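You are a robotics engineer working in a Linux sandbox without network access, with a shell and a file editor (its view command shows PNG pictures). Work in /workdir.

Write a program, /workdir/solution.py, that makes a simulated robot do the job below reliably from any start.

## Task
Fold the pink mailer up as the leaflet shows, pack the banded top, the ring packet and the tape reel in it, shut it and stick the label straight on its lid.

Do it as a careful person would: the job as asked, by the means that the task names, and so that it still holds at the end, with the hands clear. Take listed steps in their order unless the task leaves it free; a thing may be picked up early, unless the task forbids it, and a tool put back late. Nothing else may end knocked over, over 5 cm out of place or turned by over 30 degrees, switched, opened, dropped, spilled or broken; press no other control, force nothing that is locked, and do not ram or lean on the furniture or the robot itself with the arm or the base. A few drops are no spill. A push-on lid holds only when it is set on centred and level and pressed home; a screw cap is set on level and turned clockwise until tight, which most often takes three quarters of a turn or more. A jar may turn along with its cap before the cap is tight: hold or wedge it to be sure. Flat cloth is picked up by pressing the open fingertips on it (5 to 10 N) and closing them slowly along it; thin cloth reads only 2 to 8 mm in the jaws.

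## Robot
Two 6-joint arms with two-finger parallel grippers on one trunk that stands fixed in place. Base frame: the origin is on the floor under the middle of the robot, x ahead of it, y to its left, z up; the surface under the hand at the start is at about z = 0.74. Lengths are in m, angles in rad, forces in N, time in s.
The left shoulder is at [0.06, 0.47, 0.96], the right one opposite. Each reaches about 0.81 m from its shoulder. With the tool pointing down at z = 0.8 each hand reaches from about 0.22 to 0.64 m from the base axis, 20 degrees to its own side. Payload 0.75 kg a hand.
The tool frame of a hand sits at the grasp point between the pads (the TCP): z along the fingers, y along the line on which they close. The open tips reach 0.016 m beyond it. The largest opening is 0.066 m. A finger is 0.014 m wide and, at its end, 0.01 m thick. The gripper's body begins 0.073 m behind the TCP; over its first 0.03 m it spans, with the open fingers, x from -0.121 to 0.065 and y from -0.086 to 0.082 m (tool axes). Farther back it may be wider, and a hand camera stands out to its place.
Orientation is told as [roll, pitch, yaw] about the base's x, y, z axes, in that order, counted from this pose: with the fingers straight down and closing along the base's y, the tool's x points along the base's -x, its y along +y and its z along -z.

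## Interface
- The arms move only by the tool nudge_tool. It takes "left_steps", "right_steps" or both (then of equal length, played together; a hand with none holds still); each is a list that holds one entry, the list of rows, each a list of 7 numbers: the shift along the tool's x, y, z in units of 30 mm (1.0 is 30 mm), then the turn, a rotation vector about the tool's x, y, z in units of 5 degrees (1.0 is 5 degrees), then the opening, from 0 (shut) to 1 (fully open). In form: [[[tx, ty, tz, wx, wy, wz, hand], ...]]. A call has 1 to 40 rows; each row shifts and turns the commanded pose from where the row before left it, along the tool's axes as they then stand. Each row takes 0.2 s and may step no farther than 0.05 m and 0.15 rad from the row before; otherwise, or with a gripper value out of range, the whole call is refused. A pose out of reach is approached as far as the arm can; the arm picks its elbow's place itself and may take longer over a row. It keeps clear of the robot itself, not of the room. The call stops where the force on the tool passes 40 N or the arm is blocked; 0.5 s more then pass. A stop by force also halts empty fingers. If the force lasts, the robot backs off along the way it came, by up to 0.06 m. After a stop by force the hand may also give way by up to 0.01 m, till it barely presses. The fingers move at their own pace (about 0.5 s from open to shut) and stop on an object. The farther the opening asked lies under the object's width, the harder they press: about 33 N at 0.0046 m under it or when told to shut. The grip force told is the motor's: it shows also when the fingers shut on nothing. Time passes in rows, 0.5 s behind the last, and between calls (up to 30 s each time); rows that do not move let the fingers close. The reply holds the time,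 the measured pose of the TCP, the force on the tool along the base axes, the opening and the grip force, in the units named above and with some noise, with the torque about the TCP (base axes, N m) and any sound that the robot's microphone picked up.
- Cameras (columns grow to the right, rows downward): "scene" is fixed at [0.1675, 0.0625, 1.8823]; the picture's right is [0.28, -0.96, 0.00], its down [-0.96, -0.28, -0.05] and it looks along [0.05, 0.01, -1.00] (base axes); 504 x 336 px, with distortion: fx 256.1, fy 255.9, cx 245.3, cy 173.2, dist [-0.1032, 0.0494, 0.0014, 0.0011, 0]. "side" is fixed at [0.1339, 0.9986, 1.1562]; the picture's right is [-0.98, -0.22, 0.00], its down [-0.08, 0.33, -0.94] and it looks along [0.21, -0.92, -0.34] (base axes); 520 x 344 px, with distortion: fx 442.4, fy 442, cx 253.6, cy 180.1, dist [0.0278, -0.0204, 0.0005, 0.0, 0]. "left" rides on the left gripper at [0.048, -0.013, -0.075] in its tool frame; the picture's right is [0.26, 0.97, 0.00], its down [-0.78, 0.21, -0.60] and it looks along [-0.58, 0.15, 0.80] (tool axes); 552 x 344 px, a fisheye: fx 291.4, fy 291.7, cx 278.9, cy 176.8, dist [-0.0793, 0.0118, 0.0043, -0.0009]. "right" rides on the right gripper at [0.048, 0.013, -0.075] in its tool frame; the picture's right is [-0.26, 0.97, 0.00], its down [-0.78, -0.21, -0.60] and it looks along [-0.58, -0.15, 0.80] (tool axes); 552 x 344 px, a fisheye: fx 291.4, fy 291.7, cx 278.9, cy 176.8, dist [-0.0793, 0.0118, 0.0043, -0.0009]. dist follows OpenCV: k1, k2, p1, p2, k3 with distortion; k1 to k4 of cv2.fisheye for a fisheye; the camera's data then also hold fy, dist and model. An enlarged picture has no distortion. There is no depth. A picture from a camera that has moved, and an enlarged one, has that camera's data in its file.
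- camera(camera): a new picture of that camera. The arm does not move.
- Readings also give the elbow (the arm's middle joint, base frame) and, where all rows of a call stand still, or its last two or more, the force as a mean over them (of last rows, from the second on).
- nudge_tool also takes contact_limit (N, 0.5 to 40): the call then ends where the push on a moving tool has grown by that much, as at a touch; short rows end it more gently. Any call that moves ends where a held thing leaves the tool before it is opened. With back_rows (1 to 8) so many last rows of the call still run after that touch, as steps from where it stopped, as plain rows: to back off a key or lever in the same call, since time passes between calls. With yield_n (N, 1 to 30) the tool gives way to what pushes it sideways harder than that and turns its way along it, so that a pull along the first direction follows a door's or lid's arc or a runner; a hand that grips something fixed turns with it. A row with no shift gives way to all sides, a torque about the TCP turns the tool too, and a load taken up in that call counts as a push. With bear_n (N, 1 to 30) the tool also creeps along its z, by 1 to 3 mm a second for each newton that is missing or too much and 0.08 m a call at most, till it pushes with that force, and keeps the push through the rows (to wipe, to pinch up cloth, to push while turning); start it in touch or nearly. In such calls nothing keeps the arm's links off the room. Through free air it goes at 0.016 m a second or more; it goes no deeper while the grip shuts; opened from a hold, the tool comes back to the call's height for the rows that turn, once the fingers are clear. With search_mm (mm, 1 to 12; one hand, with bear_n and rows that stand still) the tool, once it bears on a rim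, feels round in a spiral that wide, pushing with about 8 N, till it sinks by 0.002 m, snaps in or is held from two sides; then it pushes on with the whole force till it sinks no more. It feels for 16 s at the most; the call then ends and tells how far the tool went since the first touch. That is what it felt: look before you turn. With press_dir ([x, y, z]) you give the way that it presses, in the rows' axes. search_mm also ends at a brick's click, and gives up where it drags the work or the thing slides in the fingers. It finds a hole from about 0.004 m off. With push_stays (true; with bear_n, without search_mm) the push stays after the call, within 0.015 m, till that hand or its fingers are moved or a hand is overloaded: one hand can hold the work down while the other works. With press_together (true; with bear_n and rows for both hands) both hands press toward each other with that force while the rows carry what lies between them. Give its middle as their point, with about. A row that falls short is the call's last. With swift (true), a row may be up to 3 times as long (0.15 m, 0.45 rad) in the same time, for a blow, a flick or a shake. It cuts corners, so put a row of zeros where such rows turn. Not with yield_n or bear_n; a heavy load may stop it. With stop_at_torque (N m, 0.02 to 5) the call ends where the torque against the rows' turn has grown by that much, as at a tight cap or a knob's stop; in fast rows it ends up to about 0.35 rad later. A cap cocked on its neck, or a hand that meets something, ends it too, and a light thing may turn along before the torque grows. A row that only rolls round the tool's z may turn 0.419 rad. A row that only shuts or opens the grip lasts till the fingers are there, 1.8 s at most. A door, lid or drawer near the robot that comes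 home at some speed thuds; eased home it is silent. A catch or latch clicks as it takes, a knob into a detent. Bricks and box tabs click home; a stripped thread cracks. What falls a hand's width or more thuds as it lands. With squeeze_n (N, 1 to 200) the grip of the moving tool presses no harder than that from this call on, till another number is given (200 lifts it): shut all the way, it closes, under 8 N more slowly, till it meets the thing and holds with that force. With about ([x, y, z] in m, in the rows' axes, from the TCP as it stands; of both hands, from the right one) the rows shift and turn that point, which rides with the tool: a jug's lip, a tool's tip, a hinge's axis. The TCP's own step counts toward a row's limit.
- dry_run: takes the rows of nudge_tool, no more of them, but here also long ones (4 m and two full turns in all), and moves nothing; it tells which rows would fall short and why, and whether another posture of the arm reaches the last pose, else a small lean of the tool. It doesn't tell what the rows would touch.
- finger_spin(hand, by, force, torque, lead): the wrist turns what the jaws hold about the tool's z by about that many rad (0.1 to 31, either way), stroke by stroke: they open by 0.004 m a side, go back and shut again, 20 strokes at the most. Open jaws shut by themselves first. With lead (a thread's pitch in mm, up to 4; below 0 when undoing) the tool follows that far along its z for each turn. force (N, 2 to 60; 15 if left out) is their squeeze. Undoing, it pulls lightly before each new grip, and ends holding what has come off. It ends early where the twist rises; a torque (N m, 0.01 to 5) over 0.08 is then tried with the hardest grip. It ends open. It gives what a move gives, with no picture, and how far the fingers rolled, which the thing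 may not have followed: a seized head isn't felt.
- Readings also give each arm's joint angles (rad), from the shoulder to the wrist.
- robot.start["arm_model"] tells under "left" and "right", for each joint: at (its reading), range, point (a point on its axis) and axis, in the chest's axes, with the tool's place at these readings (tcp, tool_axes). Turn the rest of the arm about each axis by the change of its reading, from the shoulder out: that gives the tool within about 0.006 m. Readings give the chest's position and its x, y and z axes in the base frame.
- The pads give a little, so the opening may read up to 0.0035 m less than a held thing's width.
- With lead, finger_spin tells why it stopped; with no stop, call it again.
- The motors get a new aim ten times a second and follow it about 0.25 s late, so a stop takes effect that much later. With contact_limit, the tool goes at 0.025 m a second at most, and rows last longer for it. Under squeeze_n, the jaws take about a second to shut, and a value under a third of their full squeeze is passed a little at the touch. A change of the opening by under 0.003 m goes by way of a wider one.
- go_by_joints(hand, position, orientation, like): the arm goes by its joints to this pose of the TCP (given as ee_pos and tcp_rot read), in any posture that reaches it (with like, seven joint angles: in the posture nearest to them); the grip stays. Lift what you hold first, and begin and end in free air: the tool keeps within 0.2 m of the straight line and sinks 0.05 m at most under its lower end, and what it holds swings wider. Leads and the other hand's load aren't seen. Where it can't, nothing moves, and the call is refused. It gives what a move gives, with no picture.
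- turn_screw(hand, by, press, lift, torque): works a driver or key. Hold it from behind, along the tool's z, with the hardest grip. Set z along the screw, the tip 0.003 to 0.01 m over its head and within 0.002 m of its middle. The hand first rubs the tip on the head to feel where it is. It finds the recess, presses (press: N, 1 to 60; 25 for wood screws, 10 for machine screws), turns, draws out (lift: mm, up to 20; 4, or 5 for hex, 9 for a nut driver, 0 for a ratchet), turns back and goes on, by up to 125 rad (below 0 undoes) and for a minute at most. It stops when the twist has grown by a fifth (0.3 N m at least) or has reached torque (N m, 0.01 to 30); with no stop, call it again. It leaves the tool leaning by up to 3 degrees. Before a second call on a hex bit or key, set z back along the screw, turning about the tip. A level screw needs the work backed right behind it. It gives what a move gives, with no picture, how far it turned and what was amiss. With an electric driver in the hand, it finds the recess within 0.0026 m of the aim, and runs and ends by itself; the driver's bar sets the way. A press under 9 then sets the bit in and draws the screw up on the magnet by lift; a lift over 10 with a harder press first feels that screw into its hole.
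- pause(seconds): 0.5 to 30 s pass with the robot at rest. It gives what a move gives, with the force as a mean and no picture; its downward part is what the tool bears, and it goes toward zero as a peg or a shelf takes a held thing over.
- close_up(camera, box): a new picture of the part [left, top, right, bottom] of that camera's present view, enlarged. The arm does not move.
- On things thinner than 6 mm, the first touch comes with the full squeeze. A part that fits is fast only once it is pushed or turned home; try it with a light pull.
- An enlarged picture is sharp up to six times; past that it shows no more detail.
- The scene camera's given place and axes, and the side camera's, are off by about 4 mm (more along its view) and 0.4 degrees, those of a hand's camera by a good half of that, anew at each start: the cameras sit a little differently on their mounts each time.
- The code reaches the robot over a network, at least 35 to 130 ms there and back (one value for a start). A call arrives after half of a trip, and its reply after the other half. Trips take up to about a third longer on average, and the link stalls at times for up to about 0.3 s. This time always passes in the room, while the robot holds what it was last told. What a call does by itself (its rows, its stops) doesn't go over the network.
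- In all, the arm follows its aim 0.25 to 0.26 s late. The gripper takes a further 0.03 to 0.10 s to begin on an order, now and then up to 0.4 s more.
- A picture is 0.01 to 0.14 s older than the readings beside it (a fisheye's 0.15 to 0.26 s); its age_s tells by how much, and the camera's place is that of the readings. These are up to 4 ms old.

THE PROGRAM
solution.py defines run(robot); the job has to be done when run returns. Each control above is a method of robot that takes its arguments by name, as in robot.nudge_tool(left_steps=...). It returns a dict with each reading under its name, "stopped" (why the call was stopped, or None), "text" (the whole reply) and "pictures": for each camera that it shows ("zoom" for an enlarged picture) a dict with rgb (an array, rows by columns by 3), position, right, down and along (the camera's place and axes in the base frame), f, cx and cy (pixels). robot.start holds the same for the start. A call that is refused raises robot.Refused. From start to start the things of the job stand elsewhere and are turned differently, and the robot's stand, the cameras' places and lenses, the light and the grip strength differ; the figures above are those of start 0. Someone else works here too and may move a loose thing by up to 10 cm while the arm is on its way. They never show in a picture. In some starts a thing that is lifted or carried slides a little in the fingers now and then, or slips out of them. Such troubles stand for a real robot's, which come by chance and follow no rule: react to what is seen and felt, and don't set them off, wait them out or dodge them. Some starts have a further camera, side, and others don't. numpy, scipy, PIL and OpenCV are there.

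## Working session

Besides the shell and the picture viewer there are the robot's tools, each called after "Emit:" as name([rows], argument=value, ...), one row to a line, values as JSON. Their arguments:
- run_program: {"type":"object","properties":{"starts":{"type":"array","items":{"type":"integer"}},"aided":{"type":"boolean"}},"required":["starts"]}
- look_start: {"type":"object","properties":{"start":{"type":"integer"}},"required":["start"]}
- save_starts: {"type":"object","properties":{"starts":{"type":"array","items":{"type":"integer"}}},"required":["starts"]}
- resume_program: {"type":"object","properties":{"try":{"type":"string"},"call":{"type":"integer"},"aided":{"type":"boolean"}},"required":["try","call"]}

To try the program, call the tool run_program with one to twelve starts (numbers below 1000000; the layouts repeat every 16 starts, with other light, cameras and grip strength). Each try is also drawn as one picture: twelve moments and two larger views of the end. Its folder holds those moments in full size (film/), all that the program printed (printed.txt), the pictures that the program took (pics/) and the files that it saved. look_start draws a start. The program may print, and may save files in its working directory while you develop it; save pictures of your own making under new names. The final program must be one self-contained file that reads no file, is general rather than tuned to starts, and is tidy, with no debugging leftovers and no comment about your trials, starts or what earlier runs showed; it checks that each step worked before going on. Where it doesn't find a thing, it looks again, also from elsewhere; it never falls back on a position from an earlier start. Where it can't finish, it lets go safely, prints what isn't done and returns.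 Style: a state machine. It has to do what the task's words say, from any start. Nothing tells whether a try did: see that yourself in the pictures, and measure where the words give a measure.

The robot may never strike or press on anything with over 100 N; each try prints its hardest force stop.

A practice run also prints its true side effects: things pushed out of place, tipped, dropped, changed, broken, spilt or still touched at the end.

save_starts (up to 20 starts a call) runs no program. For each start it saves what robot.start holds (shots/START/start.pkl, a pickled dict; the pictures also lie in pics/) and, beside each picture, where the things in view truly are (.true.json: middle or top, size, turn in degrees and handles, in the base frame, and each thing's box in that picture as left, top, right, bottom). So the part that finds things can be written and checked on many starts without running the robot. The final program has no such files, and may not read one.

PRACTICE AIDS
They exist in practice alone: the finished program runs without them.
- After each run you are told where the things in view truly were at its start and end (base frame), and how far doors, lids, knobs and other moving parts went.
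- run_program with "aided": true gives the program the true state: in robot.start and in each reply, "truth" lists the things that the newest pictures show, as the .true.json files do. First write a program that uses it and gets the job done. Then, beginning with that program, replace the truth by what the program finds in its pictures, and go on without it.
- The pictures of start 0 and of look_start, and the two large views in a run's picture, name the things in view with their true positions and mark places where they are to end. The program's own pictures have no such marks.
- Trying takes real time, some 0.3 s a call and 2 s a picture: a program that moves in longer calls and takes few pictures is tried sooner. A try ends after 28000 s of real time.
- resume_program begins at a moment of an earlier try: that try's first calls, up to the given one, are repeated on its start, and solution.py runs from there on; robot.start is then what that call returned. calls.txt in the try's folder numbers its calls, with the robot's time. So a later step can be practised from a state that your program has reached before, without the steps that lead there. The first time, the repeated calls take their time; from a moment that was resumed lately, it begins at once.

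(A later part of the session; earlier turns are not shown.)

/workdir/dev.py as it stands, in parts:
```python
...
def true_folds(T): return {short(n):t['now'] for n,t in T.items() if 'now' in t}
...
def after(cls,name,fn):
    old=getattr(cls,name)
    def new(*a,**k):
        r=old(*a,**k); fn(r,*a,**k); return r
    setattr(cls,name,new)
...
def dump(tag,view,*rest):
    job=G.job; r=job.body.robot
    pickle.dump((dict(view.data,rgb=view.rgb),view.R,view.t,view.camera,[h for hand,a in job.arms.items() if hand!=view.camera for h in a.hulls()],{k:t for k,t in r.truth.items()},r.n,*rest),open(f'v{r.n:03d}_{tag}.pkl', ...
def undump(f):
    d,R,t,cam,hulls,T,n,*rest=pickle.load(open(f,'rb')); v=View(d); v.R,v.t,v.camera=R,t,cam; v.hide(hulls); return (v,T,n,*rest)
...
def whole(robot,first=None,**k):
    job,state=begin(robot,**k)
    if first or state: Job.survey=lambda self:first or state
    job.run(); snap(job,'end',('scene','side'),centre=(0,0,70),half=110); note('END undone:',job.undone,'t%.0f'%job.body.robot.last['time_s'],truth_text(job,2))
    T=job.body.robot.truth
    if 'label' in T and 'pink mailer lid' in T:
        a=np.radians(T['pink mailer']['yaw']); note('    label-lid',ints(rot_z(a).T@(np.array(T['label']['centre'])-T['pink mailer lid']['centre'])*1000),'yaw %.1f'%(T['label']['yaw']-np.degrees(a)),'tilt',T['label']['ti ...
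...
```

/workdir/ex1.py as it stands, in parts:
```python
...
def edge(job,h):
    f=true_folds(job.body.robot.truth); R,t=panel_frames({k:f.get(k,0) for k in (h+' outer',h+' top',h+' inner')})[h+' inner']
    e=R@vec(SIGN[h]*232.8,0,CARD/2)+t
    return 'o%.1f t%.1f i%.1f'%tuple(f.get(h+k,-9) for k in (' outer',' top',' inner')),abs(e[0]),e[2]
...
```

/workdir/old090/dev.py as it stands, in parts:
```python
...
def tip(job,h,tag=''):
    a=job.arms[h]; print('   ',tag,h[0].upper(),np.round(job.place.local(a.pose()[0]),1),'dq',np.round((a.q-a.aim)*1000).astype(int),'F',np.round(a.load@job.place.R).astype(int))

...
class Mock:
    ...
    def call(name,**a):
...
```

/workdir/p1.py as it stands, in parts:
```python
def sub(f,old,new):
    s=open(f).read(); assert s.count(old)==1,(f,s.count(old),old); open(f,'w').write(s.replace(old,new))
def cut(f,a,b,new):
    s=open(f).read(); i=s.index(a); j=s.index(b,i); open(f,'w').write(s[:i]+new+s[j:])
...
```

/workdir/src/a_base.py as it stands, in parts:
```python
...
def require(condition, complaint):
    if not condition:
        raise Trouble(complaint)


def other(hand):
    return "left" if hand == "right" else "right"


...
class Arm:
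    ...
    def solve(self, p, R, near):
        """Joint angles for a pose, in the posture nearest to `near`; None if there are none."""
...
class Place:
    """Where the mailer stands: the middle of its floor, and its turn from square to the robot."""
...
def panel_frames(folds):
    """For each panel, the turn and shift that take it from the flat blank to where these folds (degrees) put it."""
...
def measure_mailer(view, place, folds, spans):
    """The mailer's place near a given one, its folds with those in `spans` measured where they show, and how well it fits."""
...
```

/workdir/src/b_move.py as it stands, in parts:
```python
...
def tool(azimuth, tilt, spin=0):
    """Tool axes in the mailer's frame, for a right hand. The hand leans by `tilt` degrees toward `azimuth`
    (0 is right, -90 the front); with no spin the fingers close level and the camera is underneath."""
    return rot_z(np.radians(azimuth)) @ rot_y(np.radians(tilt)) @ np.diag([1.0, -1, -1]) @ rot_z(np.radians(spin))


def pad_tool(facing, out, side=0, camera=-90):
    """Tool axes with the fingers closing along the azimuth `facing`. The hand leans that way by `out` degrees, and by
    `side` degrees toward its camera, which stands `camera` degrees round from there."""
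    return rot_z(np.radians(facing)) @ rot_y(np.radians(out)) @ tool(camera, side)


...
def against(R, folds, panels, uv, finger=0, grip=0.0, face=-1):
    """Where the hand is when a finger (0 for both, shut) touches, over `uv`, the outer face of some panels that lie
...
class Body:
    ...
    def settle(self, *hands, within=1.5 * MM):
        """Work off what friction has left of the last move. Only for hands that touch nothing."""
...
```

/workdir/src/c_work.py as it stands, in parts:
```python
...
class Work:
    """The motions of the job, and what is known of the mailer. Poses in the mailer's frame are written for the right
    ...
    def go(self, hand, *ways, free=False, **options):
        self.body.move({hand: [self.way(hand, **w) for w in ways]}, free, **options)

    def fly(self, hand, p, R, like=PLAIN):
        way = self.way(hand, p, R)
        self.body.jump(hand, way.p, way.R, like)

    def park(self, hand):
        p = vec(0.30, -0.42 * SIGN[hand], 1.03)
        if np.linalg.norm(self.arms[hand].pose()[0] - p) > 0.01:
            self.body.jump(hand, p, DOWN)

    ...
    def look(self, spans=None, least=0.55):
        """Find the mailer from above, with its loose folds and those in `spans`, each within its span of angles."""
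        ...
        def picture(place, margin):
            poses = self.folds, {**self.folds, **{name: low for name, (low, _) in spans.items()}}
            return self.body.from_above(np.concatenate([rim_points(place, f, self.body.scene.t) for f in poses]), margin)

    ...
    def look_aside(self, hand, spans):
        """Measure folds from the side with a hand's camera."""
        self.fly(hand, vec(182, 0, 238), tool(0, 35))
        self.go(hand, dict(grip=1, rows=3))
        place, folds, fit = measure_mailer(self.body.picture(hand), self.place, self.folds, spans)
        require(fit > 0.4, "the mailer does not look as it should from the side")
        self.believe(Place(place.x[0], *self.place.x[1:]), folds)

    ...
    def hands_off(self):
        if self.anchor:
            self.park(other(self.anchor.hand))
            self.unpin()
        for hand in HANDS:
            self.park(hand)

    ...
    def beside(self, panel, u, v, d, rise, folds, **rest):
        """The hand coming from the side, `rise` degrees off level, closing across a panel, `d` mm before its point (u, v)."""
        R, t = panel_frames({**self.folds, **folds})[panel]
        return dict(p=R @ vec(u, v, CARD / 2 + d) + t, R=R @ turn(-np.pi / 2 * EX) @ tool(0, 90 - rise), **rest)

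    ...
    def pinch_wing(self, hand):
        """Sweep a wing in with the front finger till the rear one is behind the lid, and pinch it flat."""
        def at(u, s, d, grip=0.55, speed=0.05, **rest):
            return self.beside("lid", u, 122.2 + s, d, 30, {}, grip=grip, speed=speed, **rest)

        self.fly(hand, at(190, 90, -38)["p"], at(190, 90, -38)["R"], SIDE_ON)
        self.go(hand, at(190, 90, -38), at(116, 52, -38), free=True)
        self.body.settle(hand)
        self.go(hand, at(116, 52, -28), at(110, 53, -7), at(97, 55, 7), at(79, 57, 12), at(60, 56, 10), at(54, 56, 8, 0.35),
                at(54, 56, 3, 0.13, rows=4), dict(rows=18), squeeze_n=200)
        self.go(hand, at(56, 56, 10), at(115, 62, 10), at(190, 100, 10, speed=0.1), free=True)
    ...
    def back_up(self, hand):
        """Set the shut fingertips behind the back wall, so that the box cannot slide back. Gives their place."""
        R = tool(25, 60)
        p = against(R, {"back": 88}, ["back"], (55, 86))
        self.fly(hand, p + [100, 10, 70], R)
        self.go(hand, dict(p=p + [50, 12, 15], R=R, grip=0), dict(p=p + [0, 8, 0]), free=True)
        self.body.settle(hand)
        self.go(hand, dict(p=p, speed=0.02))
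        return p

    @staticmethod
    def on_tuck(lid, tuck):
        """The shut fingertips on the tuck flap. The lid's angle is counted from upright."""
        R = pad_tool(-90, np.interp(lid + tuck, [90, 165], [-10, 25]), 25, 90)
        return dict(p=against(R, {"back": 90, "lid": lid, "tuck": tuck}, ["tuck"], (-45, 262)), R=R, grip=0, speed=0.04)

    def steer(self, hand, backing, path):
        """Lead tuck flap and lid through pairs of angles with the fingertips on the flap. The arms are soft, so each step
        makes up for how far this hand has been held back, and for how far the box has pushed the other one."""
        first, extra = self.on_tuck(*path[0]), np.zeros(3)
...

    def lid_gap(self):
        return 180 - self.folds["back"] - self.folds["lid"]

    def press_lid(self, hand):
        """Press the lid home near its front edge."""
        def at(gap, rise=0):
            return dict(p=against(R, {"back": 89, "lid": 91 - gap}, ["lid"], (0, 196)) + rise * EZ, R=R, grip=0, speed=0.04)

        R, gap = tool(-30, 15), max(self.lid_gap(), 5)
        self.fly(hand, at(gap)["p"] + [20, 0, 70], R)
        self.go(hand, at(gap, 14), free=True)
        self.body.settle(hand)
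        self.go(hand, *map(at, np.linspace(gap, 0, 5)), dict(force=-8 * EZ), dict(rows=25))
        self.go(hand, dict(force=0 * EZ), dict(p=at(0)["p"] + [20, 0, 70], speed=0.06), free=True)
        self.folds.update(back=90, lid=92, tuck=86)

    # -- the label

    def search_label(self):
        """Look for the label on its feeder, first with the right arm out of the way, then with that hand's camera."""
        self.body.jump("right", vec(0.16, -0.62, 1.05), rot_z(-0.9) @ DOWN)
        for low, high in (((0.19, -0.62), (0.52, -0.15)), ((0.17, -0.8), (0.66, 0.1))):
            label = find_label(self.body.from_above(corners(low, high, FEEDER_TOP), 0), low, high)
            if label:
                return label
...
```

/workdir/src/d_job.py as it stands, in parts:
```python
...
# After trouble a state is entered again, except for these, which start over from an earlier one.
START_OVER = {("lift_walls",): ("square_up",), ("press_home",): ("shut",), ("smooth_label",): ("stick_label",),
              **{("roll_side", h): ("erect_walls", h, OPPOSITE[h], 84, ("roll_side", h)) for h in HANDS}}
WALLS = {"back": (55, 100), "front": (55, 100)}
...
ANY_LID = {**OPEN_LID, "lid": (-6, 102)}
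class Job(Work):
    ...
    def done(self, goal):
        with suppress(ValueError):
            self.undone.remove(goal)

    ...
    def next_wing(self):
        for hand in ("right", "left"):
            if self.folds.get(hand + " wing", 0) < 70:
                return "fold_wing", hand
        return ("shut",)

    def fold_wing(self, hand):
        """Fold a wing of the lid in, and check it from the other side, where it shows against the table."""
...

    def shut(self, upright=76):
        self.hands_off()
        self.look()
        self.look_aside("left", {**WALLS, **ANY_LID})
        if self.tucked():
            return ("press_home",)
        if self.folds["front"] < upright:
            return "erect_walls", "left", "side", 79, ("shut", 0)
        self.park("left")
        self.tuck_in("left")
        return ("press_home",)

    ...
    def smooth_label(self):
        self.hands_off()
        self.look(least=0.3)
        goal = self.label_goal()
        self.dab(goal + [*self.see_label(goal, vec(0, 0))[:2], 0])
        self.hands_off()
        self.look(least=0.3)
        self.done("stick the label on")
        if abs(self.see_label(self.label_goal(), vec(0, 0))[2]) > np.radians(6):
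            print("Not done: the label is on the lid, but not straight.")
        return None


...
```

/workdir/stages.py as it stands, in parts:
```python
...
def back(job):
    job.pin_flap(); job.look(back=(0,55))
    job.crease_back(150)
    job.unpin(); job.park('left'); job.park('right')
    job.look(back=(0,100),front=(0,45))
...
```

```bash
cd /workdir; cat src/a_goods.py; cat p1.py; cat stub.py; cat rehearse.py | head -70
```

```text
# ---------------------------------------------------------------- the goods and the label

BOARD = 0.009
GOODS = {"banded top": (115, 50, 17), "ring packet": (58, 42, 16), "tape reel": (50, 50, 16)}


class Plan:
    """A picture laid flat at some height, as lightness, redness and blueness relative to the table's."""

    def __init__(self, view, low, high, z, cell):
        self.xs, self.ys = (np.arange(a, b, cell) for a, b in zip(low, high))
        self.cell = cell / MM
        points = np.stack(np.meshgrid(self.xs, self.ys, [z], indexing="ij"), -1)[:, :, 0]
        q = view.project(points)
        self.seen = view.inside(q) & ((points - view.t) @ view.R[:, 2] > 0.02)
        r, g, b = np.log(cv2.GaussianBlur(view.rgb.astype(np.float32), (0, 0), 0.9) + 4).transpose(2, 0, 1)
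        channels = (r + g + b) / 3, r - g, b - g
        table = (view.light > 0.6 * np.percentile(view.light, 90)) & (np.abs(r - g - 0.04) < 0.12)
        self.light, self.red, self.blue = (view.sample(c - np.median(c[table]), q) for c in channels)

    def response(self, evidence, pattern):
        return cv2.filter2D((evidence * self.seen).astype(np.float32), -1, pattern.astype(np.float32),
                            borderType=cv2.BORDER_CONSTANT)

    def grid(self, reach, yaw=0.0):
        """The cells of a pattern in mm, along and across a direction."""
        steps = np.arange(-int(reach / self.cell), int(reach / self.cell) + 1) * self.cell
        x, y = np.meshgrid(steps, steps, indexing="ij")
        return x * np.cos(yaw) + y * np.sin(yaw), y * np.cos(yaw) - x * np.sin(yaw)

    def peak(self, score):
        i, j = np.unravel_index(score.argmax(), score.shape)
        return float(score[i, j]), self.xs[i], self.ys[j]

    def rectangle(self, evidence, length, width, gap=0):
        """The best (score, x, y, yaw) for a rectangle of evidence with none round it nor in a gap across its middle."""
        def attempt(yaw):
            along, across = np.abs(self.grid(np.hypot(length, width) / 2 + 10, yaw))
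            out = np.maximum(along - length / 2, across - width / 2)
            inside = ramp(-np.maximum(out, gap / 2 - along if gap else out), -self.cell / 2, self.cell / 2)
            return *self.peak(self.response(evidence, (inside - (1 - inside) * (out < 8)) / inside.sum())), yaw

        best = max(attempt(yaw) for yaw in np.radians(np.arange(0, 180, 8)))
        return max(attempt(best[3] + step) for step in np.radians(np.arange(-5, 5.1, 1)))

    def disc(self, evidence, diameter):
        """The best (score, x, y, 0) for a disc of evidence that is lighter than what is round it."""
        x, y = self.grid(diameter / 2 + 6)
        radius = np.hypot(x, y) + 1e-6
        rim, inside = ramp(np.abs(radius - diameter / 2), 2.5, 1), radius < diameter / 2 - 2
        slope = np.gradient(cv2.GaussianBlur(self.light, (0, 0), 1.2 / self.cell), self.cell)
        steep = np.hypot(*slope) + 0.01
        edge = -sum(self.response(s / steep, rim * d / radius / rim.sum()) for s, d in zip(slope, (x, y)))
        return *self.peak(edge * self.response(evidence, inside / inside.sum())), 0.0


def find_good(view, name, low, high, z, cell=0.002):
    """Where one of the goods lies between two corners, and its turn; None if it does not show."""
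    plan, (length, width, _) = Plan(view, low, high, z, cell), GOODS[name]
    if name == "banded top":
        gold = ramp(plan.blue, -0.09, -0.16) * ramp(plan.red, 0.24, 0.18) * ramp(plan.red, -0.12, -0.05)
        found = plan.rectangle(gold * ramp(plan.light, -1.2, -0.9), length, width, gap=42)
    elif name == "ring packet":
        found = plan.rectangle(ramp(plan.blue, 0.01, 0.05) * ramp(plan.red, -0.08, -0.18), length, width)
    else:
        shadow = 0.35 * (view.camera in HANDS)
        white = ramp(plan.light + shadow, -0.4, -0.2) * ramp(np.abs(plan.red), 0.14, 0.09) * ramp(plan.blue, -0.12, -0.07)
        found = plan.disc(white, width)
    return vec(*found[1:]) if found[0] > 0.35 else None


def on_board(view, point):
    """Whether the green board shows at a point."""
    plan = Plan(view, point - 0.008, point + 0.008, TABLE + BOARD, MM)
    return (plan.red[plan.seen] < -0.18).sum() > 0.15 * plan.seen.sum()


def board_edge(plan):
    """The least y at which the green board shows."""
    green = cv2.erode(((plan.red < -0.18) & (plan.blue < 0) & plan.seen).astype(np.uint8), np.ones((3, 3), np.uint8))
    columns = np.flatnonzero(green[plan.xs < 0.5].sum(0) > 2)
    return plan.ys[columns[0] - 1] if len(columns) else np.inf


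def footprint(name, spot):
    half = vec(*GOODS[name][:2]) * MM / 2
    return corners(-half, half, 0) @ rot_z(spot[2]).T + vec(*spot[:2], 0)


def free_spot(plan, name, spot, others, least_y):
    """The level, empty place nearest to a thing at which it lies beyond `least_y` and there is room for the fingers."""
    radius = np.hypot(*GOODS[name][:2]) * MM / 2
    disc = np.hypot(*plan.grid(radius / MM + 8)) < radius / MM + 8
    green = plan.response(plan.red < -0.18, disc / disc.sum())
    bare = plan.response((np.abs(plan.red) < 0.1) & (np.abs(plan.blue) < 0.1), disc / disc.sum())
    x, y = np.meshgrid(plan.xs, plan.ys, indexing="ij")
    cost = np.hypot(x - spot[0], y - spot[1]) + 3 * (1 - np.maximum(green, bare))
    for other, at in others.items():
        cost += 5 * np.maximum(0, radius + np.hypot(*GOODS[other][:2]) * MM / 2 + 0.02 - np.hypot(x - at[0], y - at[1]))
    cost[(y < least_y + radius) | (y > 0.58) | (x < 0.28) | (x > 0.5)] = np.inf
    i, j = np.unravel_index(cost.argmin(), cost.shape)
    return vec(x[i, j], y[i, j], TABLE + 0.003 + BOARD * (green[i, j] > 0.1))


FEEDER_TOP = TABLE + 0.075
LABEL_PINCH = (17, -35)
LABEL_DROOP = np.radians(2)


def find_label(view, low, high, cell=0.002, yaws=np.arange(-42, 43, 6)):
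    """The place of the label on its dark feeder, with v along it toward its top line; None if it does not show."""
    plan = Plan(view, low, high, FEEDER_TOP, cell)
    light = np.clip(plan.light, -1.2, -0.05)

    def attempt(yaw):
        v, u = plan.grid(95, yaw)
        label = ramp(np.maximum(np.abs(u) - 30, np.abs(v) - 42.5), plan.cell / 2, -plan.cell / 2)
        top = (np.abs(u) < 52) & (v > -10) & (v < 68)
        weight, pattern = top / top.sum(), (label - label[top].mean()) / label[top].std()
        spread = np.sqrt(np.abs(plan.response(light ** 2, weight) - plan.response(light, weight) ** 2) + 0.08 ** 2)
        return *plan.peak(plan.response(light, weight * pattern) / spread), yaw

    best = max(attempt(yaw) for yaw in np.radians(yaws))
    best = max(attempt(best[3] + step) for step in np.radians(np.arange(-4, 4.1, 1)))
    return Place(*best[1:]) if best[0] > 0.75 else None


def label_outline():
    t = np.linspace(-0.9, 0.9, 25)
    sides = [(np.c_[30 * s + 0 * t, 42.5 * t], (s, 0)) for s in (1, -1)] + [(np.c_[30 * t, 42.5 * s + 0 * t], (0, s)) for s in (1, -1)]
    return np.concatenate([P for P, _ in sides]), np.concatenate([np.tile([*N, 0], (len(t), 1)) for _, N in sides])


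def fit_label(view, place, centre, slope):
    """The label over the pink lid, near `centre` in the mailer's frame and rising by `slope` along u and v.
    Gives how far it is off along u and v (mm) and its turn, or None if it does not show."""
    P, N = label_outline()
    P = np.c_[P / np.sqrt(1 + slope ** 2), P / np.sqrt(1 + slope ** 2) @ slope]

    def outline(x):
        return place.at(P @ rot_z(x[2]).T + centre + [x[0], x[1], 0])

    x = np.zeros(3)
    for reach in (24, 12, 6, 4):
        seen, edge, normal = view.match_outline(outline(x), -N @ (place.R @ rot_z(x[2])).T, reach)
        if seen.sum() < 30:
            return None
        fit = least_squares(lambda y: np.r_[((view.project(outline(y)[seen]) - edge) * normal).sum(1), y * [0.05, 0.05, 2]],
                            x, loss="cauchy", f_scale=reach / 6, x_scale=[1, 1, 0.02])
        x = fit.x
    return x if (np.abs(fit.fun[:-3]) < 1.5).sum() > 35 else None
def sub(f,old,new):
    s=open(f).read(); assert s.count(old)==1,(f,s.count(old),old); open(f,'w').write(s.replace(old,new))
def cut(f,a,b,new):
    s=open(f).read(); i=s.index(a); j=s.index(b,i); open(f,'w').write(s[:i]+new+s[j:])
A,G,B,C,D=['/workdir/src/'+x+'.py' for x in ('a_base','a_goods','b_move','c_work','d_job')]
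import sys; sys.path.insert(0,'/workdir')
from dev import whole
def run(robot): whole(robot, snaps=('tuck_in',))
# offline rehearsal: the arms follow their aims exactly, all checks pass; tells of reach and joint limits
from dev import *
import types
def rehearse(edge,line,feeder,label_x):
    st=pickle.load(open('shots/0/start.pkl','rb'))
    class Refused(Exception): pass
    job=Job(types.SimpleNamespace(start=st,Refused=Refused)); b=job.body; seen=set()
    def call(name,**a):
        b.clicks+=(np.random.rand()<0.05)
        if name=='go_by_joints': b.arms[a['hand']].reading=np.delete(a['like'],2)
        for h,arm in b.arms.items():
            if h+'_steps' in a or a.get('hand')==h:
                if name=='nudge_tool': arm.reading=arm.aim-arm.offset
                arm.load=-arm.force*1.3; arm.width=max(arm.grip*0.066+np.linalg.norm(arm.force)*0.0002,0.002); q=arm.q
                m=np.minimum(q-arm.LOW,arm.HIGH-q); d=np.linalg.norm(arm.chain(q)[2][3]-arm.shoulder)
                if (m.min()<0.1 or d>0.585 or abs(q[4])<0.15) and (caller(),h) not in seen: seen.add((caller(),h)); print('   ',caller(),h,np.round(q,2),'reach %.3f'%d)
        return dict(stopped=None,text='')
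    b.call=call; b.picture=lambda *a:None; b.from_above=lambda *a:None
    for a in b.arms.values(): a.learn=lambda:None
    def look(*a,**k):
        if job.folds.get('back',0)==80: job.folds['back']=85
    job.look=look
    J.measure_mailer=lambda v,p,f,s:(p,{**f,**{k:90 for k in s if 'wing' in k}},1)
    job.least_x,job.line,job.feeder=max(0.3,label_x-0.005),line,feeder; job.place=Place(0.36,0.02,0.3)
    job.search_label=lambda:Place(label_x,feeder-0.059,0); J.find_label=lambda *a:job.search_label(); job.see_label=lambda *a:np.zeros(3)
    job.search_good=lambda n:vec(0.4,0.4,0); job.check_held=lambda n:None; J.find_good=lambda *a:vec(0.4,0.4,0); J.on_board=lambda *a:True
    state=('square_up',)
    while state:
        try: state=job.enter(*state)
        except Trouble as e:
            if 'did not click' in str(e): continue
            print('TROUBLE',state,e,caller_of(e)); return
    print('ok',edge,line,feeder)
for a in ((0.18,-0.05,-0.33,0.275),(0.25,-0.05,-0.33,0.375),(0.25,0.07,-0.215,0.375),(0.18,0.07,-0.215,0.275),(0.2,0.0,-0.378,0.325)): rehearse(*a)
```

```bash
cd /workdir; python - <<'EOF'
from p1 import *
sub(C,'''        def at(u, s, d, grip=0.55, speed=0.05, **rest):
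            return self.beside("lid", u, 122.2 + s, d, 30, {}, grip=grip, speed=speed, **rest)

        self.fly(hand, at(190, 90, -38)["p"], at(190, 90, -38)["R"], SIDE_ON)
        self.go(hand, at(190, 90, -38), at(116, 52, -38), free=True)
        self.body.settle(hand)
        self.go(hand, at(116, 52, -28), at(110, 53, -7),''','''        def at(u, s, d, grip=0.55, speed=0.05, **rest):
            return self.beside("lid", u, 122.2 + s, d, 30, {}, grip=grip, speed=speed, **rest)

        self.fly(hand, at(190, 90, -38)["p"], at(190, 90, -38)["R"], SIDE_ON)
        self.go(hand, at(190, 90, -38), at(116, 52, -38), free=True)
        self.body.settle(hand)
        self.folds["back"] = 91  # The sweep pushes the back wall in as far as it goes.
        self.go(hand, at(116, 52, -28), at(110, 53, -7),''')
cut(C,'''    @staticmethod
    def on_tuck(''','''    def lid_gap(self):''','''    def back_off(self, hand, backing):
        self.go(hand, dict(p=backing + [10, 7, 0]), dict(p=backing + [100, 10, 70]), free=True)

    def steer(self, hand, backing, ways):
        """Lead the tuck flap, and by it the lid, with a fingertip. The arms are soft, so each step makes up for how far
        this hand has been held back, and for how far the box has pushed the other one."""
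        first, extra = ways[0], np.zeros(3)
        self.fly(hand, first["p"] + [30, 0, 50], first["R"])
        self.go(hand, dict(first, p=first["p"] + 14 * EZ), free=True)
        self.body.settle(hand)
        for way in ways:
            goal = way["p"] + np.clip(self.tip(other(hand))[1] - backing[1], 0, 12) * EY
            self.go(hand, dict(way, p=goal + extra))
            extra = np.clip(extra + 0.8 * (goal - self.tip(hand)), [-12, -8, -10], [12, 22, 4])

    def bend_lid(self, hand):
        """Draw the lid forward by its tuck flap, which stays outside, and let it spring back."""
        def on_tuck(lid, tuck):
            R = pad_tool(-90, np.interp(lid + tuck, [90, 165], [-10, 25]), 25, 90)
            return dict(p=against(R, {"back": 90, "lid": lid, "tuck": tuck}, ["tuck"], (-45, 262)), R=R, grip=0, speed=0.04)

        backing, lid = self.back_up(other(hand)), 90 - self.lid_gap()
        path = [(lid, self.folds["tuck"]), (lid + 4, 70), *((a, 85) for a in np.linspace(lid + 10, 66, 6)), (66, 85)]
        self.steer(hand, backing, [on_tuck(*angles) for angles in path])
        self.go(hand, on_tuck(52, 76), on_tuck(38, 60), on_tuck(30, 44), dict(p=vec(0, -40, 215)),
                dict(p=vec(120, -40, 220), speed=0.12), free=True)
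        self.back_off(other(hand), backing)
        self.folds.update(back=91, lid=32, tuck=55)

    @staticmethod
    def astride(lid, tuck=None, lean=30, wedge=False, reach=56):
        """The open hand over the ridge between lid and tuck flap, with its front fingertip on the flap. As a wedge it has
        its rear one on the lid too. With no angle for the flap only the rear one touches, `reach` mm from the hinge."""
        R = pad_tool(-90, lean, 25, 90)
        frames = panel_frames({"back": 90, "lid": lid, "tuck": tuck or 0})
        front = -R[:, 1] * np.sign(R[1, 1])

        # Each condition is a linear equation in the hand's place and its opening.
        def touch(panel, finger):
            axes, shift = frames[panel]
            ends = [finger * y * front + x * R[:, 0] for x in (-7, 7) for y in (0, 10)]
            return [*axes[:, 2], finger * 33 * front @ axes[:, 2]], axes[:, 2] @ shift - max(ends @ axes[:, 2])

        def along(panel, finger, v):
            axes, shift = frames[panel]
            return [*axes[:, 1], finger * 33 * front @ axes[:, 1]], v + axes[:, 1] @ shift

        wide = (0, 0, 0, 1), 1
        if tuck is None:
            conditions = touch("lid", -1), along("lid", -1, 122 + reach), wide
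        else:
            conditions = touch("tuck", 1), along("tuck", 1, 263), touch("lid", -1) if wedge else wide
        *p, grip = np.linalg.solve(*zip(((1, 0, 0, 0), -45), *conditions))
        return dict(p=vec(*p), R=R, grip=grip, speed=0.04)

    def tuck_in(self, hand):
        """Curl the tuck flap in with the front fingertip, bring the lid down between both fingers till the flap is behind
        the front wall, and press it shut with the rear one before it can spring out again."""
        astride, backing = self.astride, self.back_up(other(hand))
        lid = 90 - self.lid_gap()
        path = [(lid, self.folds["tuck"]), (lid + 4, 72), (lid + 5, 86), (min(lid + 4, 43), 99), (39, 109), (39, 116), (40, 117),
                (44, 117), (48, 117), (52, 116), (56, 115)]
        self.steer(hand, backing, [astride(*angles) for angles in path])
        self.go(hand, self.wedge(), dict(rows=2))
        self.go(hand, dict(astride(61, lean=10, reach=48), force=-4 * EZ), dict(astride(72, lean=-5, reach=48), force=-8 * EZ),
                astride(82, lean=-20, reach=54), astride(94, lean=-20, reach=62), dict(rows=10))
        self.go(hand, dict(force=0 * EZ), dict(p=self.tip(hand) + [20, 0, 60]), dict(p=vec(120, -36, 170), speed=0.12), free=True)
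        self.back_off(other(hand), backing)
        self.folds.update(back=91, lid=85, tuck=90)

    def wedge(self):
        return dict(self.astride(57, 115, wedge=True), force=vec(0, 4.8, -2.1))

''')
cut(C,'''    def press_lid(self, hand):''','''    # -- the label''','''    def press_lid(self, hand):
        """Press the lid home near its front edge. Rocking it back under the fingers bends its crease past square, so that
        it stays down; rocking it forward leaves the back wall upright."""
        def at(gap, aside=0 * EZ):
            return dict(p=against(R, {"back": 89, "lid": 91 - gap}, ["lid"], (22, 196)) + aside, R=R, grip=0, speed=0.04)

        R, gap = tool(-30, 15), max(self.lid_gap(), 8)
        self.fly(hand, at(gap)["p"] + [20, 0, 70], R)
        self.go(hand, at(gap, 14 * EZ), free=True)
        self.body.settle(hand)
        self.go(hand, *map(at, np.linspace(gap, -2, 5)), dict(force=-9 * EZ), dict(rows=3), at(-2, 16 * EY), dict(rows=2))
        self.body.call("pause", seconds=15)
        self.go(hand, at(-2, -12 * EY), dict(rows=3))
        self.go(hand, dict(at(0, -4 * EY), force=0 * EZ), dict(p=at(0)["p"] + [20, 0, 70], speed=0.06), free=True)
        self.folds.update(back=90, lid=85, tuck=90)

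''')
sub(D,'''        return ("shut",)

    def fold_wing''','''        return ("crease_lid",)

    def fold_wing''')
cut(D,'''    def shut(self, upright=76):''','''    # -- the label''','''    def look_at_lid(self):
        self.hands_off()
        self.look(ANY_LID, 0.4)
        self.look_aside("left", {**WALLS, **ANY_LID})

    def crease_lid(self):
        """Bend the lid's crease once, so that the lid follows a light touch afterwards."""
        self.hands_off()
        self.look()
        self.look_aside("left", {**WALLS, **ANY_LID})
        if self.lid_gap() > 70:
            self.park("left")
            self.bend_lid("left")
        return ("shut",)

    def shut(self, upright=76):
        self.look_at_lid()
        if not self.tucked():
            require(self.lid_gap() < 75, "the lid's crease is not bent")
            if self.folds["front"] < upright:
                return "erect_walls", "left", "side", 79, ("shut", 0)
            self.park("left")
            self.tuck_in("left")
        return ("press_home",)

    def tucked(self):
        return self.lid_gap() < 20 or self.lid_gap() < 44 and self.folds["tuck"] > 85

    def press_home(self):
        self.look_at_lid()
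        require(self.tucked(), "the tuck flap is not behind the front wall")
        self.press_lid("left")
        self.look_aside("left", {**WALLS, **ANY_LID})
        require(self.lid_gap() < 8, "the lid does not stay shut")
        self.done("shut the lid")
        return ("stick_label",) if self.undone else None

''')
sub(D,'''("press_home",): ("shut",), ("smooth_label",): ("stick_label",),''','''("shut",): ("crease_lid",), ("press_home",): ("shut",),
              ("smooth_label",): ("stick_label",),''')
sub(D,'''but not straight.")
        return None''','''but not straight.")
        return ("press_home",)''')
EOF
cat > t37.py <<'EOF'
from dev import *
W=Work.astride
for a in ((56,115),):print(a,W(*a)['p'])
for a in ((57,115),(58,111),(57,112)): w=W(*a,wedge=True); f=panel_frames({"back":90,"lid":a[0],"tuck":a[1]})["tuck"][0]@vec(0,a[0]/40,5); print(a,w['p'],w['grip']*66,f)
for a,l,r in((61,10,48),(63,12,56),(72,-5,48),(72,-5,56),(82,-20,54),(94,-20,62)): w=W(a,lean=l,reach=r); f=-w['R'][:,1]*np.sign(w['R'][1,1]); print(a,w['p'],'front',w['p']+33*f,'rear',w['p']-33*f)
for f in ('runs/111_start96/v536_aside.pkl','runs/111_start101/v491_aside.pkl','runs/111_start99/v517_aside.pkl','runs/111_start106/v572_aside.pkl','runs/111_start107/v582_aside.pkl','runs/111_start100/v574_aside.pkl','runs/111_start98/v551_aside.pkl','runs/111_start103/v504_aside.pkl'):
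    v,T,n,x,folds,spans=undump(f); tf=true_folds(T)
    for lid,tuck in((92,86),(85,90),(80,90)):
        p,fo,fit=measure_mailer(v,Place(*x),{**folds,'lid':lid,'tuck':tuck},spans)
        print(f,lid,'->',{k:round(fo[k]) for k in spans},'%.2f'%fit,{k:round(tf[k]) for k in spans})
EOF
python t37.py
```

```text
(56, 115) [-45.    -11.584  99.594]
(57, 115) [-45.    -18.17   94.284] 51.011500694163615 [ 0.     4.753 -2.107]
(58, 111) [-45.    -20.755  93.902] 52.75829212486486 [ 0.     4.631 -2.377]
(57, 112) [-45.    -20.208  95.103] 51.961599744145985 [ 0.     4.636 -2.353]
61 [-45.    -23.536  95.185] front [-45.    -56.035  89.455] rear [-45.      8.962 100.915]
63 [-45.    -31.34   96.273] front [-45.    -63.619  89.412] rear [-45.      0.938 103.134]
72 [-45.    -28.027  96.223] front [-45.    -60.901  99.099] rear [-45.      4.847  93.346]
72 [-45.    -35.635  98.695] front [-45.    -68.51  101.571] rear [-45.     -2.761  95.819]
82 [-45.    -34.406  99.585] front [-45.    -65.416 110.872] rear [-45.     -3.396  88.299]
94 [-45.    -44.226  89.626] front [-45.    -75.236 100.913] rear [-45.    -13.216  78.339]
runs/111_start96/v536_aside.pkl 92 -> {'back': 90, 'front': 85, 'lid': 92, 'tuck': 86} 0.97 {'back': 91, 'front': 86, 'lid': 82, 'tuck': 96}
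runs/111_start96/v536_aside.pkl 85 -> {'back': 90, 'front': 85, 'lid': 85, 'tuck': 90} 0.97 {'back': 91, 'front': 86, 'lid': 82, 'tuck': 96}
runs/111_start96/v536_aside.pkl 80 -> {'back': 91, 'front': 86, 'lid': 83, 'tuck': 82} 0.98 {'back': 91, 'front': 86, 'lid': 82, 'tuck': 96}
runs/111_start101/v491_aside.pkl 92 -> {'back': 91, 'front': 83, 'lid': 92, 'tuck': 86} 0.94 {'back': 91, 'front': 84, 'lid': 92, 'tuck': 88}
runs/111_start101/v491_aside.pkl 85 -> {'back': 91, 'front': 83, 'lid': 86, 'tuck': 90} 0.95 {'back': 91, 'front': 84, 'lid': 92, 'tuck': 88}
runs/111_start101/v491_aside.pkl 80 -> {'back': 92, 'front': 83, 'lid': 85, 'tuck': 76} 0.97 {'back': 91, 'front': 84, 'lid': 92, 'tuck': 88}
runs/111_start99/v517_aside.pkl 92 -> {'back': 90, 'front': 85, 'lid': 92, 'tuck': 86} 0.97 {'back': 91, 'front': 84, 'lid': 92, 'tuck': 88}
runs/111_start99/v517_aside.pkl 85 -> {'back': 90, 'front': 85, 'lid': 86, 'tuck': 90} 0.97 {'back': 91, 'front': 84, 'lid': 92, 'tuck': 88}
runs/111_start99/v517_aside.pkl 80 -> {'back': 90, 'front': 85, 'lid': 86, 'tuck': 78} 0.97 {'back': 91, 'front': 84, 'lid': 92, 'tuck': 88}
runs/111_start106/v572_aside.pkl 92 -> {'back': 91, 'front': 84, 'lid': 92, 'tuck': 86} 0.96 {'back': 91, 'front': 84, 'lid': 92, 'tuck': 88}
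runs/111_start106/v572_aside.pkl 85 -> {'back': 91, 'front': 84, 'lid': 85, 'tuck': 90} 0.96 {'back': 91, 'front': 84, 'lid': 92, 'tuck': 88}
runs/111_start106/v572_aside.pkl 80 -> {'back': 91, 'front': 84, 'lid': 85, 'tuck': 78} 0.96 {'back': 91, 'front': 84, 'lid': 92, 'tuck': 88}
runs/111_start107/v582_aside.pkl 92 -> {'back': 90, 'front': 84, 'lid': 92, 'tuck': 86} 0.97 {'back': 91, 'front': 84, 'lid': 92, 'tuck': 88}
runs/111_start107/v582_aside.pkl 85 -> {'back': 90, 'front': 84, 'lid': 87, 'tuck': 90} 0.97 {'back': 91, 'front': 84, 'lid': 92, 'tuck': 88}
runs/111_start107/v582_aside.pkl 80 -> {'back': 90, 'front': 84, 'lid': 86, 'tuck': 90} 0.97 {'back': 91, 'front': 84, 'lid': 92, 'tuck': 88}
runs/111_start100/v574_aside.pkl 92 -> {'back': 88, 'front': 91, 'lid': 88, 'tuck': 86} 0.94 {'back': 90, 'front': 89, 'lid': 92, 'tuck': 87}
runs/111_start100/v574_aside.pkl 85 -> {'back': 90, 'front': 90, 'lid': 87, 'tuck': 86} 0.92 {'back': 90, 'front': 89, 'lid': 92, 'tuck': 87}
runs/111_start100/v574_aside.pkl 80 -> {'back': 90, 'front': 89, 'lid': 84, 'tuck': 87} 0.88 {'back': 90, 'front': 89, 'lid': 92, 'tuck': 87}
runs/111_start98/v551_aside.pkl 92 -> {'back': 89, 'front': 86, 'lid': 88, 'tuck': 86} 0.96 {'back': 91, 'front': 84, 'lid': 92, 'tuck': 88}
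runs/111_start98/v551_aside.pkl 85 -> {'back': 89, 'front': 86, 'lid': 88, 'tuck': 90} 0.97 {'back': 91, 'front': 84, 'lid': 92, 'tuck': 88}
runs/111_start98/v551_aside.pkl 80 -> {'back': 89, 'front': 86, 'lid': 88, 'tuck': 77} 0.97 {'back': 91, 'front': 84, 'lid': 92, 'tuck': 88}
runs/111_start103/v504_aside.pkl 92 -> {'back': 91, 'front': 84, 'lid': 92, 'tuck': 86} 0.97 {'back': 91, 'front': 84, 'lid': 92, 'tuck': 88}
runs/111_start103/v504_aside.pkl 85 -> {'back': 90, 'front': 84, 'lid': 86, 'tuck': 77} 0.98 {'back': 91, 'front': 84, 'lid': 92, 'tuck': 88}
runs/111_start103/v504_aside.pkl 80 -> {'back': 90, 'front': 84, 'lid': 86, 'tuck': 77} 0.98 {'back': 91, 'front': 84, 'lid': 92, 'tuck': 88}
```

```bash
cd /workdir; python - <<'EOF'
from p1 import *
sub(C,'''        self.go(hand, self.wedge(), dict(rows=2))''','''        self.go(hand, dict(astride(57, 115, wedge=True), force=vec(0, 4.7, -2)), dict(rows=2))''')
sub(C,'''    def wedge(self):
        return dict(self.astride(57, 115, wedge=True), force=vec(0, 4.8, -2.1))

''','')
sub(C,"self.folds.update(back=90, lid=85, tuck=90)","self.folds.update(back=90, lid=90, tuck=88)")
sub(C,"self.folds.update(back=91, lid=85, tuck=90)","self.folds.update(back=90, lid=88, tuck=90)")
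EOF
cat > ex6.py <<'EOF'
from dev import *
def low(r,self,hand):
    if not self.undone or 'shut the lid' in self.undone:
        self.fly(hand, vec(182, 0, 135), tool(0, 35)); self.go(hand, dict(grip=1, rows=3))
        dump('low',self.body.picture(hand),self.place.x,self.folds,{**WALLS,**ANY_LID})
after(Work,'press_lid',low)
EOF
cat > solution.py <<'EOF'
import sys; sys.path.insert(0,'/workdir')
from ex6 import whole
def run(robot): whole(robot, snaps=())
EOF
sed -i 's/J.measure_mailer=lambda v,p,f,s:(p,{\*\*f,/J.measure_mailer=lambda v,p,f,s:(p,{**f,/' rehearse.py; time python rehearse.py 2>&1 | tail -40
```

```text
ok 0.18 -0.05 -0.33
ok 0.25 -0.05 -0.33
    enter_fork<tip_blank right [ 0.58  1.16  0.87 -1.88 -0.87  2.78] reach 0.572
ok 0.25 0.07 -0.215
    roll_flap<roll_side left [ 0.48  0.26  2.26  1.18  0.55 -3.03] reach 0.312
ok 0.18 0.07 -0.215
ok 0.2 0.0 -0.378
real	0m26.019s
user	0m26.003s
sys	0m0.189s
```

Emit:
run_program(starts=[108,109,110,111,112,113,114,115,116,117,118,119], aided=true)

```text
start 108: the program ran to its end; ended at 1103 s after 547 calls; force stops 0; side effects: order box lid is still touched; order box flap is still touched; picture: runs/112_start108/film.png
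truly, at the start (base frame, m): pink mailer middle [0.313, -0.024, 0.741], turned -114.0 degrees; banded top middle [0.413, 0.353, 0.757], turned -89.0 degrees; pink mailer inside top [0.317, -0.026, 0.743], turned -114.0 degrees; ring packet middle [0.278, 0.512, 0.748], turned 108.0 degrees; tape reel middle [0.267, 0.335, 0.757], turned -93.0 degrees; label middle [0.274, -0.325, 0.815], turned -90.0 degrees; pink mailer back wall middle [0.392, -0.06, 0.741], turned to -0.0 degrees (shut 90.0, open 0.0); pink mailer left back ear middle [0.432, 0.034, 0.741], turned to 0.0 degrees (shut 90.0, open 0.0); pink mailer left outer wall middle [0.363, 0.085, 0.741], turned to -0.0 degrees (shut 90.0, open 0.0); pink mailer front wall middle [0.236, 0.011, 0.741], turned to -0.0 degrees (shut 90.0, open 0.0); pink mailer left wall top middle [0.379, 0.121, 0.741], turned to 0.0 degrees (shut 90.0, open 0.0); pink mailer left front ear middle [0.279, 0.103, 0.741], turned to -0.0 degrees (shut 90.0, open 0.0); pink mailer lid middle [0.468, -0.094, 0.741], turned to -0.0 degrees (shut 90.0, open 0.0); pink mailer right back ear middle [0.348, -0.151, 0.741], turned to 0.0 degrees (shut 90.0, open 0.0); pink mailer left lid wing middle [0.507, -0.004, 0.741], turned to 0.0 degrees (shut 90.0, open 0.0); pink mailer right outer wall middle [0.264, -0.134, 0.741], turned to -0.0 degrees (shut 90.0, open 0.0)
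truly, at the end (base frame, m): pink mailer middle [0.323, 0.405, 0.896], turned 3.0 degrees; banded top middle [0.317, 0.417, 0.904], turned 2.0 degrees; pink mailer inside top [0.322, 0.409, 0.897], turned 3.0 degrees; ring packet middle [0.306, 0.419, 0.917], turned 90.0 degrees; tape reel middle [0.266, 0.426, 0.895], turned -47.0 degrees; label middle [0.274, -0.325, 0.815], turned -90.0 degrees; pink mailer tuck flap middle [0.249, 0.417, 1.03], turned to 110.0 degrees (shut 90.0, open 0.0); pink mailer lid middle [0.264, 0.451, 1.0], turned to 5.1 degrees (shut 90.0, open 0.0); pink mailer right inner wall middle [0.371, 0.41, 0.967], turned to 97.2 degrees (shut 90.0, open 0.0); pink mailer right outer wall middle [0.378, 0.41, 0.969], turned to 89.7 degrees (shut 90.0, open 0.0); pink mailer back wall middle [0.304, 0.455, 0.926], turned to 91.0 degrees (shut 90.0, open 0.0); pink mailer left lid wing middle [0.204, 0.421, 0.963], turned to 90.8 degrees (shut 90.0, open 0.0); pink mailer front wall middle [0.307, 0.357, 0.93], turned to 90.1 degrees (shut 90.0, open 0.0); pink mailer left wall top middle [0.218, 0.404, 0.922], turned to 94.1 degrees (shut 90.0, open 0.0); pink mailer left inner wall middle [0.238, 0.403, 0.892], turned to 85.3 degrees (shut 90.0, open 0.0); pink mailer left outer wall middle [0.232, 0.402, 0.888], turned to 89.6 degrees (shut 90.0, open 0.0)
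truly, parts that move: pink mailer back wall turns from 90 (shut) to 0 (open) degrees: -0 at the start, -0.7 to 91.1 on the way, 91 at the end; pink mailer left back ear turns from 90 (shut) to 0 (open) degrees: 0 at the start, -14 to 147.1 on the way, 89.4 at the end; pink mailer left outer wall turns from 90 (shut) to 0 (open) degrees: -0 at the start, -0.3 to 90.5 on the way, 89.6 at the end; pink mailer front wall turns from 90 (shut) to 0 (open) degrees: -0 at the start, -0 to 137.2 on the way, 90.1 at the end; pink mailer left wall top turns from 90 (shut) to 0 (open) degrees: 0 at the start, -3.4 to 94.9 on the way, 94.1 at the end; pink mailer left front ear turns from 90 (shut) to 0 (open) degrees: -0 at the start, -3.2 to 155.1 on the way, 89.4 at the end; pink mailer lid turns from 90 (shut) to 0 (open) degrees: -0 at the start, -0 to 64.8 on the way, 5.1 at the end; pink mailer right back ear turns from 90 (shut) to 0 (open) degrees: 0 at the start, -14 to 149.1 on the way, 89.4 at the end
Stopped: the mailer does not look as it should. Not done: shut the lid; stick the label on.

start 109: the program ran to its end; ended at 920 s after 469 calls; force stops 0; side effects: order box lid is still touched; order box flap is still touched; picture: runs/112_start109/film.png
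truly, at the start (base frame, m): pink mailer middle [0.296, -0.115, 0.741], turned -110.0 degrees; banded top middle [0.424, 0.33, 0.757], turned -87.0 degrees; pink mailer inside top [0.3, -0.117, 0.743], turned -110.0 degrees; ring packet middle [0.349, 0.351, 0.757], turned -99.0 degrees; tape reel middle [0.279, 0.306, 0.757], turned -91.0 degrees; label middle [0.274, -0.425, 0.815], turned -90.0 degrees; small green board middle [0.354, 0.331, 0.744], turned -91.0 degrees; pink mailer back wall middle [0.377, -0.144, 0.741], turned to -0.0 degrees (shut 90.0, open 0.0); pink mailer right back ear middle [0.341, -0.239, 0.741], turned to 0.0 degrees (shut 90.0, open 0.0); pink mailer right outer wall middle [0.256, -0.228, 0.741], turned to -0.0 degrees (shut 90.0, open 0.0); pink mailer front wall middle [0.216, -0.087, 0.741], turned to -0.0 degrees (shut 90.0, open 0.0); pink mailer left inner wall middle [0.363, 0.072, 0.741], turned to 0.0 degrees (shut 90.0, open 0.0); pink mailer left back ear middle [0.41, -0.048, 0.741], turned to 0.0 degrees (shut 90.0, open 0.0); pink mailer lid middle [0.456, -0.172, 0.741], turned to -0.0 degrees (shut 90.0, open 0.0); pink mailer left outer wall middle [0.337, -0.002, 0.741], turned to -0.0 degrees (shut 90.0, open 0.0); pink mailer right front ear middle [0.183, -0.183, 0.741], turned to -0.0 degrees (shut 90.0, open 0.0)
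truly, at the end (base frame, m): pink mailer middle [0.327, 0.411, 0.903], turned 4.0 degrees; banded top middle [0.319, 0.417, 0.91], turned 4.0 degrees; pink mailer inside top [0.326, 0.415, 0.904], turned 4.0 degrees; ring packet middle [0.309, 0.418, 0.923], turned -87.0 degrees; tape reel middle [0.27, 0.422, 0.9], turned -7.0 degrees; label middle [0.274, -0.425, 0.815], turned -90.0 degrees; pink mailer right lid wing middle [0.327, 0.425, 1.039], turned to 90.2 degrees (shut 90.0, open 0.0); pink mailer tuck flap middle [0.249, 0.413, 1.031], turned to 115.2 degrees (shut 90.0, open 0.0); pink mailer lid middle [0.262, 0.447, 1.006], turned to 5.0 degrees (shut 90.0, open 0.0); pink mailer right wall top middle [0.358, 0.411, 1.007], turned to 89.6 degrees (shut 90.0, open 0.0); pink mailer right inner wall middle [0.373, 0.413, 0.974], turned to 89.8 degrees (shut 90.0, open 0.0); pink mailer right outer wall middle [0.379, 0.414, 0.977], turned to 89.6 degrees (shut 90.0, open 0.0); pink mailer right back ear middle [0.376, 0.44, 0.974], turned to 89.4 degrees (shut 90.0, open 0.0); pink mailer back wall middle [0.305, 0.457, 0.935], turned to 91.0 degrees (shut 90.0, open 0.0); pink mailer left lid wing middle [0.205, 0.417, 0.965], turned to 90.8 degrees (shut 90.0, open 0.0); pink mailer front wall middle [0.312, 0.361, 0.933], turned to 90.5 degrees (shut 90.0, open 0.0)
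truly, parts that move: pink mailer back wall turns from 90 (shut) to 0 (open) degrees: -0 at the start, -0.7 to 92.8 on the way, 91 at the end; pink mailer right back ear turns from 90 (shut) to 0 (open) degrees: 0 at the start, -14.8 to 148.9 on the way, 89.4 at the end; pink mailer right outer wall turns from 90 (shut) to 0 (open) degrees: -0 at the start, -0.5 to 90.1 on the way, 89.6 at the end; pink mailer front wall turns from 90 (shut) to 0 (open) degrees: -0 at the start, -0 to 140.7 on the way, 90.5 at the end; pink mailer left inner wall turns from 90 (shut) to 0 (open) degrees: 0 at the start, 0 to 110 on the way, 85.2 at the end; pink mailer left back ear turns from 90 (shut) to 0 (open) degrees: 0 at the start, -14.8 to 148.7 on the way, 89.4 at the end; pink mailer lid turns from 90 (shut) to 0 (open) degrees: -0 at the start, -0.8 to 65.2 on the way, 5 at the end; pink mailer left outer wall turns from 90 (shut) to 0 (open) degrees: -0 at the start, -1.1 to 90.4 on the way, 89.7 at the end
Stopped: the mailer does not look as it should. Not done: shut the lid; stick the label on.

start 110: the program ran to its end; ended at 1294 s after 577 calls; force stops 0; side effects: none; picture: runs/112_start110/film.png
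truly, at the start (base frame, m): pink mailer middle [0.318, 0.046, 0.741], turned -69.0 degrees; banded top middle [0.425, 0.42, 0.757], turned -86.0 degrees; pink mailer inside top [0.322, 0.048, 0.743], turned -69.0 degrees; ring packet middle [0.468, 0.588, 0.748], turned 168.0 degrees; tape reel middle [0.261, 0.298, 0.75], turned -71.0 degrees; label middle [0.324, -0.275, 0.815], turned -90.0 degrees; pink mailer front wall middle [0.239, 0.016, 0.741], turned to -0.0 degrees (shut 90.0, open 0.0); pink mailer right front ear middle [0.275, -0.078, 0.741], turned to -0.0 degrees (shut 90.0, open 0.0); pink mailer right outer wall middle [0.36, -0.066, 0.741], turned to -0.0 degrees (shut 90.0, open 0.0); pink mailer left front ear middle [0.204, 0.112, 0.741], turned to -0.0 degrees (shut 90.0, open 0.0); pink mailer back wall middle [0.399, 0.076, 0.741], turned to -0.0 degrees (shut 90.0, open 0.0); pink mailer left outer wall middle [0.276, 0.159, 0.742], turned to 0.0 degrees (shut 90.0, open 0.0); pink mailer right wall top middle [0.374, -0.104, 0.741], turned to 0.0 degrees (shut 90.0, open 0.0); pink mailer right back ear middle [0.433, -0.019, 0.741], turned to 0.0 degrees (shut 90.0, open 0.0); pink mailer left back ear middle [0.361, 0.171, 0.741], turned to 0.0 degrees (shut 90.0, open 0.0); pink mailer left wall top middle [0.262, 0.196, 0.742], turned to -0.0 degrees (shut 90.0, open 0.0)
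truly, at the end (base frame, m): pink mailer middle [0.316, 0.048, 0.741], turned -96.0 degrees; label middle [0.328, 0.023, 0.817], turned -95.0 degrees; pink mailer left wall top middle [0.324, 0.128, 0.814], turned to 90.8 degrees (shut 90.0, open 0.0); pink mailer left lid wing middle [0.334, 0.118, 0.789], turned to 90.7 degrees (shut 90.0, open 0.0); pink mailer left outer wall middle [0.324, 0.131, 0.778], turned to 89.6 degrees (shut 90.0, open 0.0); pink mailer left back ear middle [0.355, 0.125, 0.779], turned to 89.4 degrees (shut 90.0, open 0.0); pink mailer left inner wall middle [0.323, 0.124, 0.779], turned to 88.6 degrees (shut 90.0, open 0.0); pink mailer left front ear middle [0.293, 0.131, 0.778], turned to 89.4 degrees (shut 90.0, open 0.0); pink mailer lid middle [0.326, 0.047, 0.816], turned to 94.9 degrees (shut 90.0, open 0.0); pink mailer tuck flap middle [0.274, 0.052, 0.785], turned to 83.1 degrees (shut 90.0, open 0.0); pink mailer back wall middle [0.369, 0.043, 0.778], turned to 82.8 degrees (shut 90.0, open 0.0); pink mailer front wall middle [0.263, 0.053, 0.777], turned to 84.2 degrees (shut 90.0, open 0.0); small green board middle [0.355, 0.42, 0.744], turned -90.0 degrees; label feeder middle [0.365, -0.275, 0.777], turned -90.0 degrees; pink mailer right wall top middle [0.308, -0.032, 0.815], turned to 86.7 degrees (shut 90.0, open 0.0); pink mailer right lid wing middle [0.319, -0.024, 0.789], turned to 90.3 degrees (shut 90.0, open 0.0)
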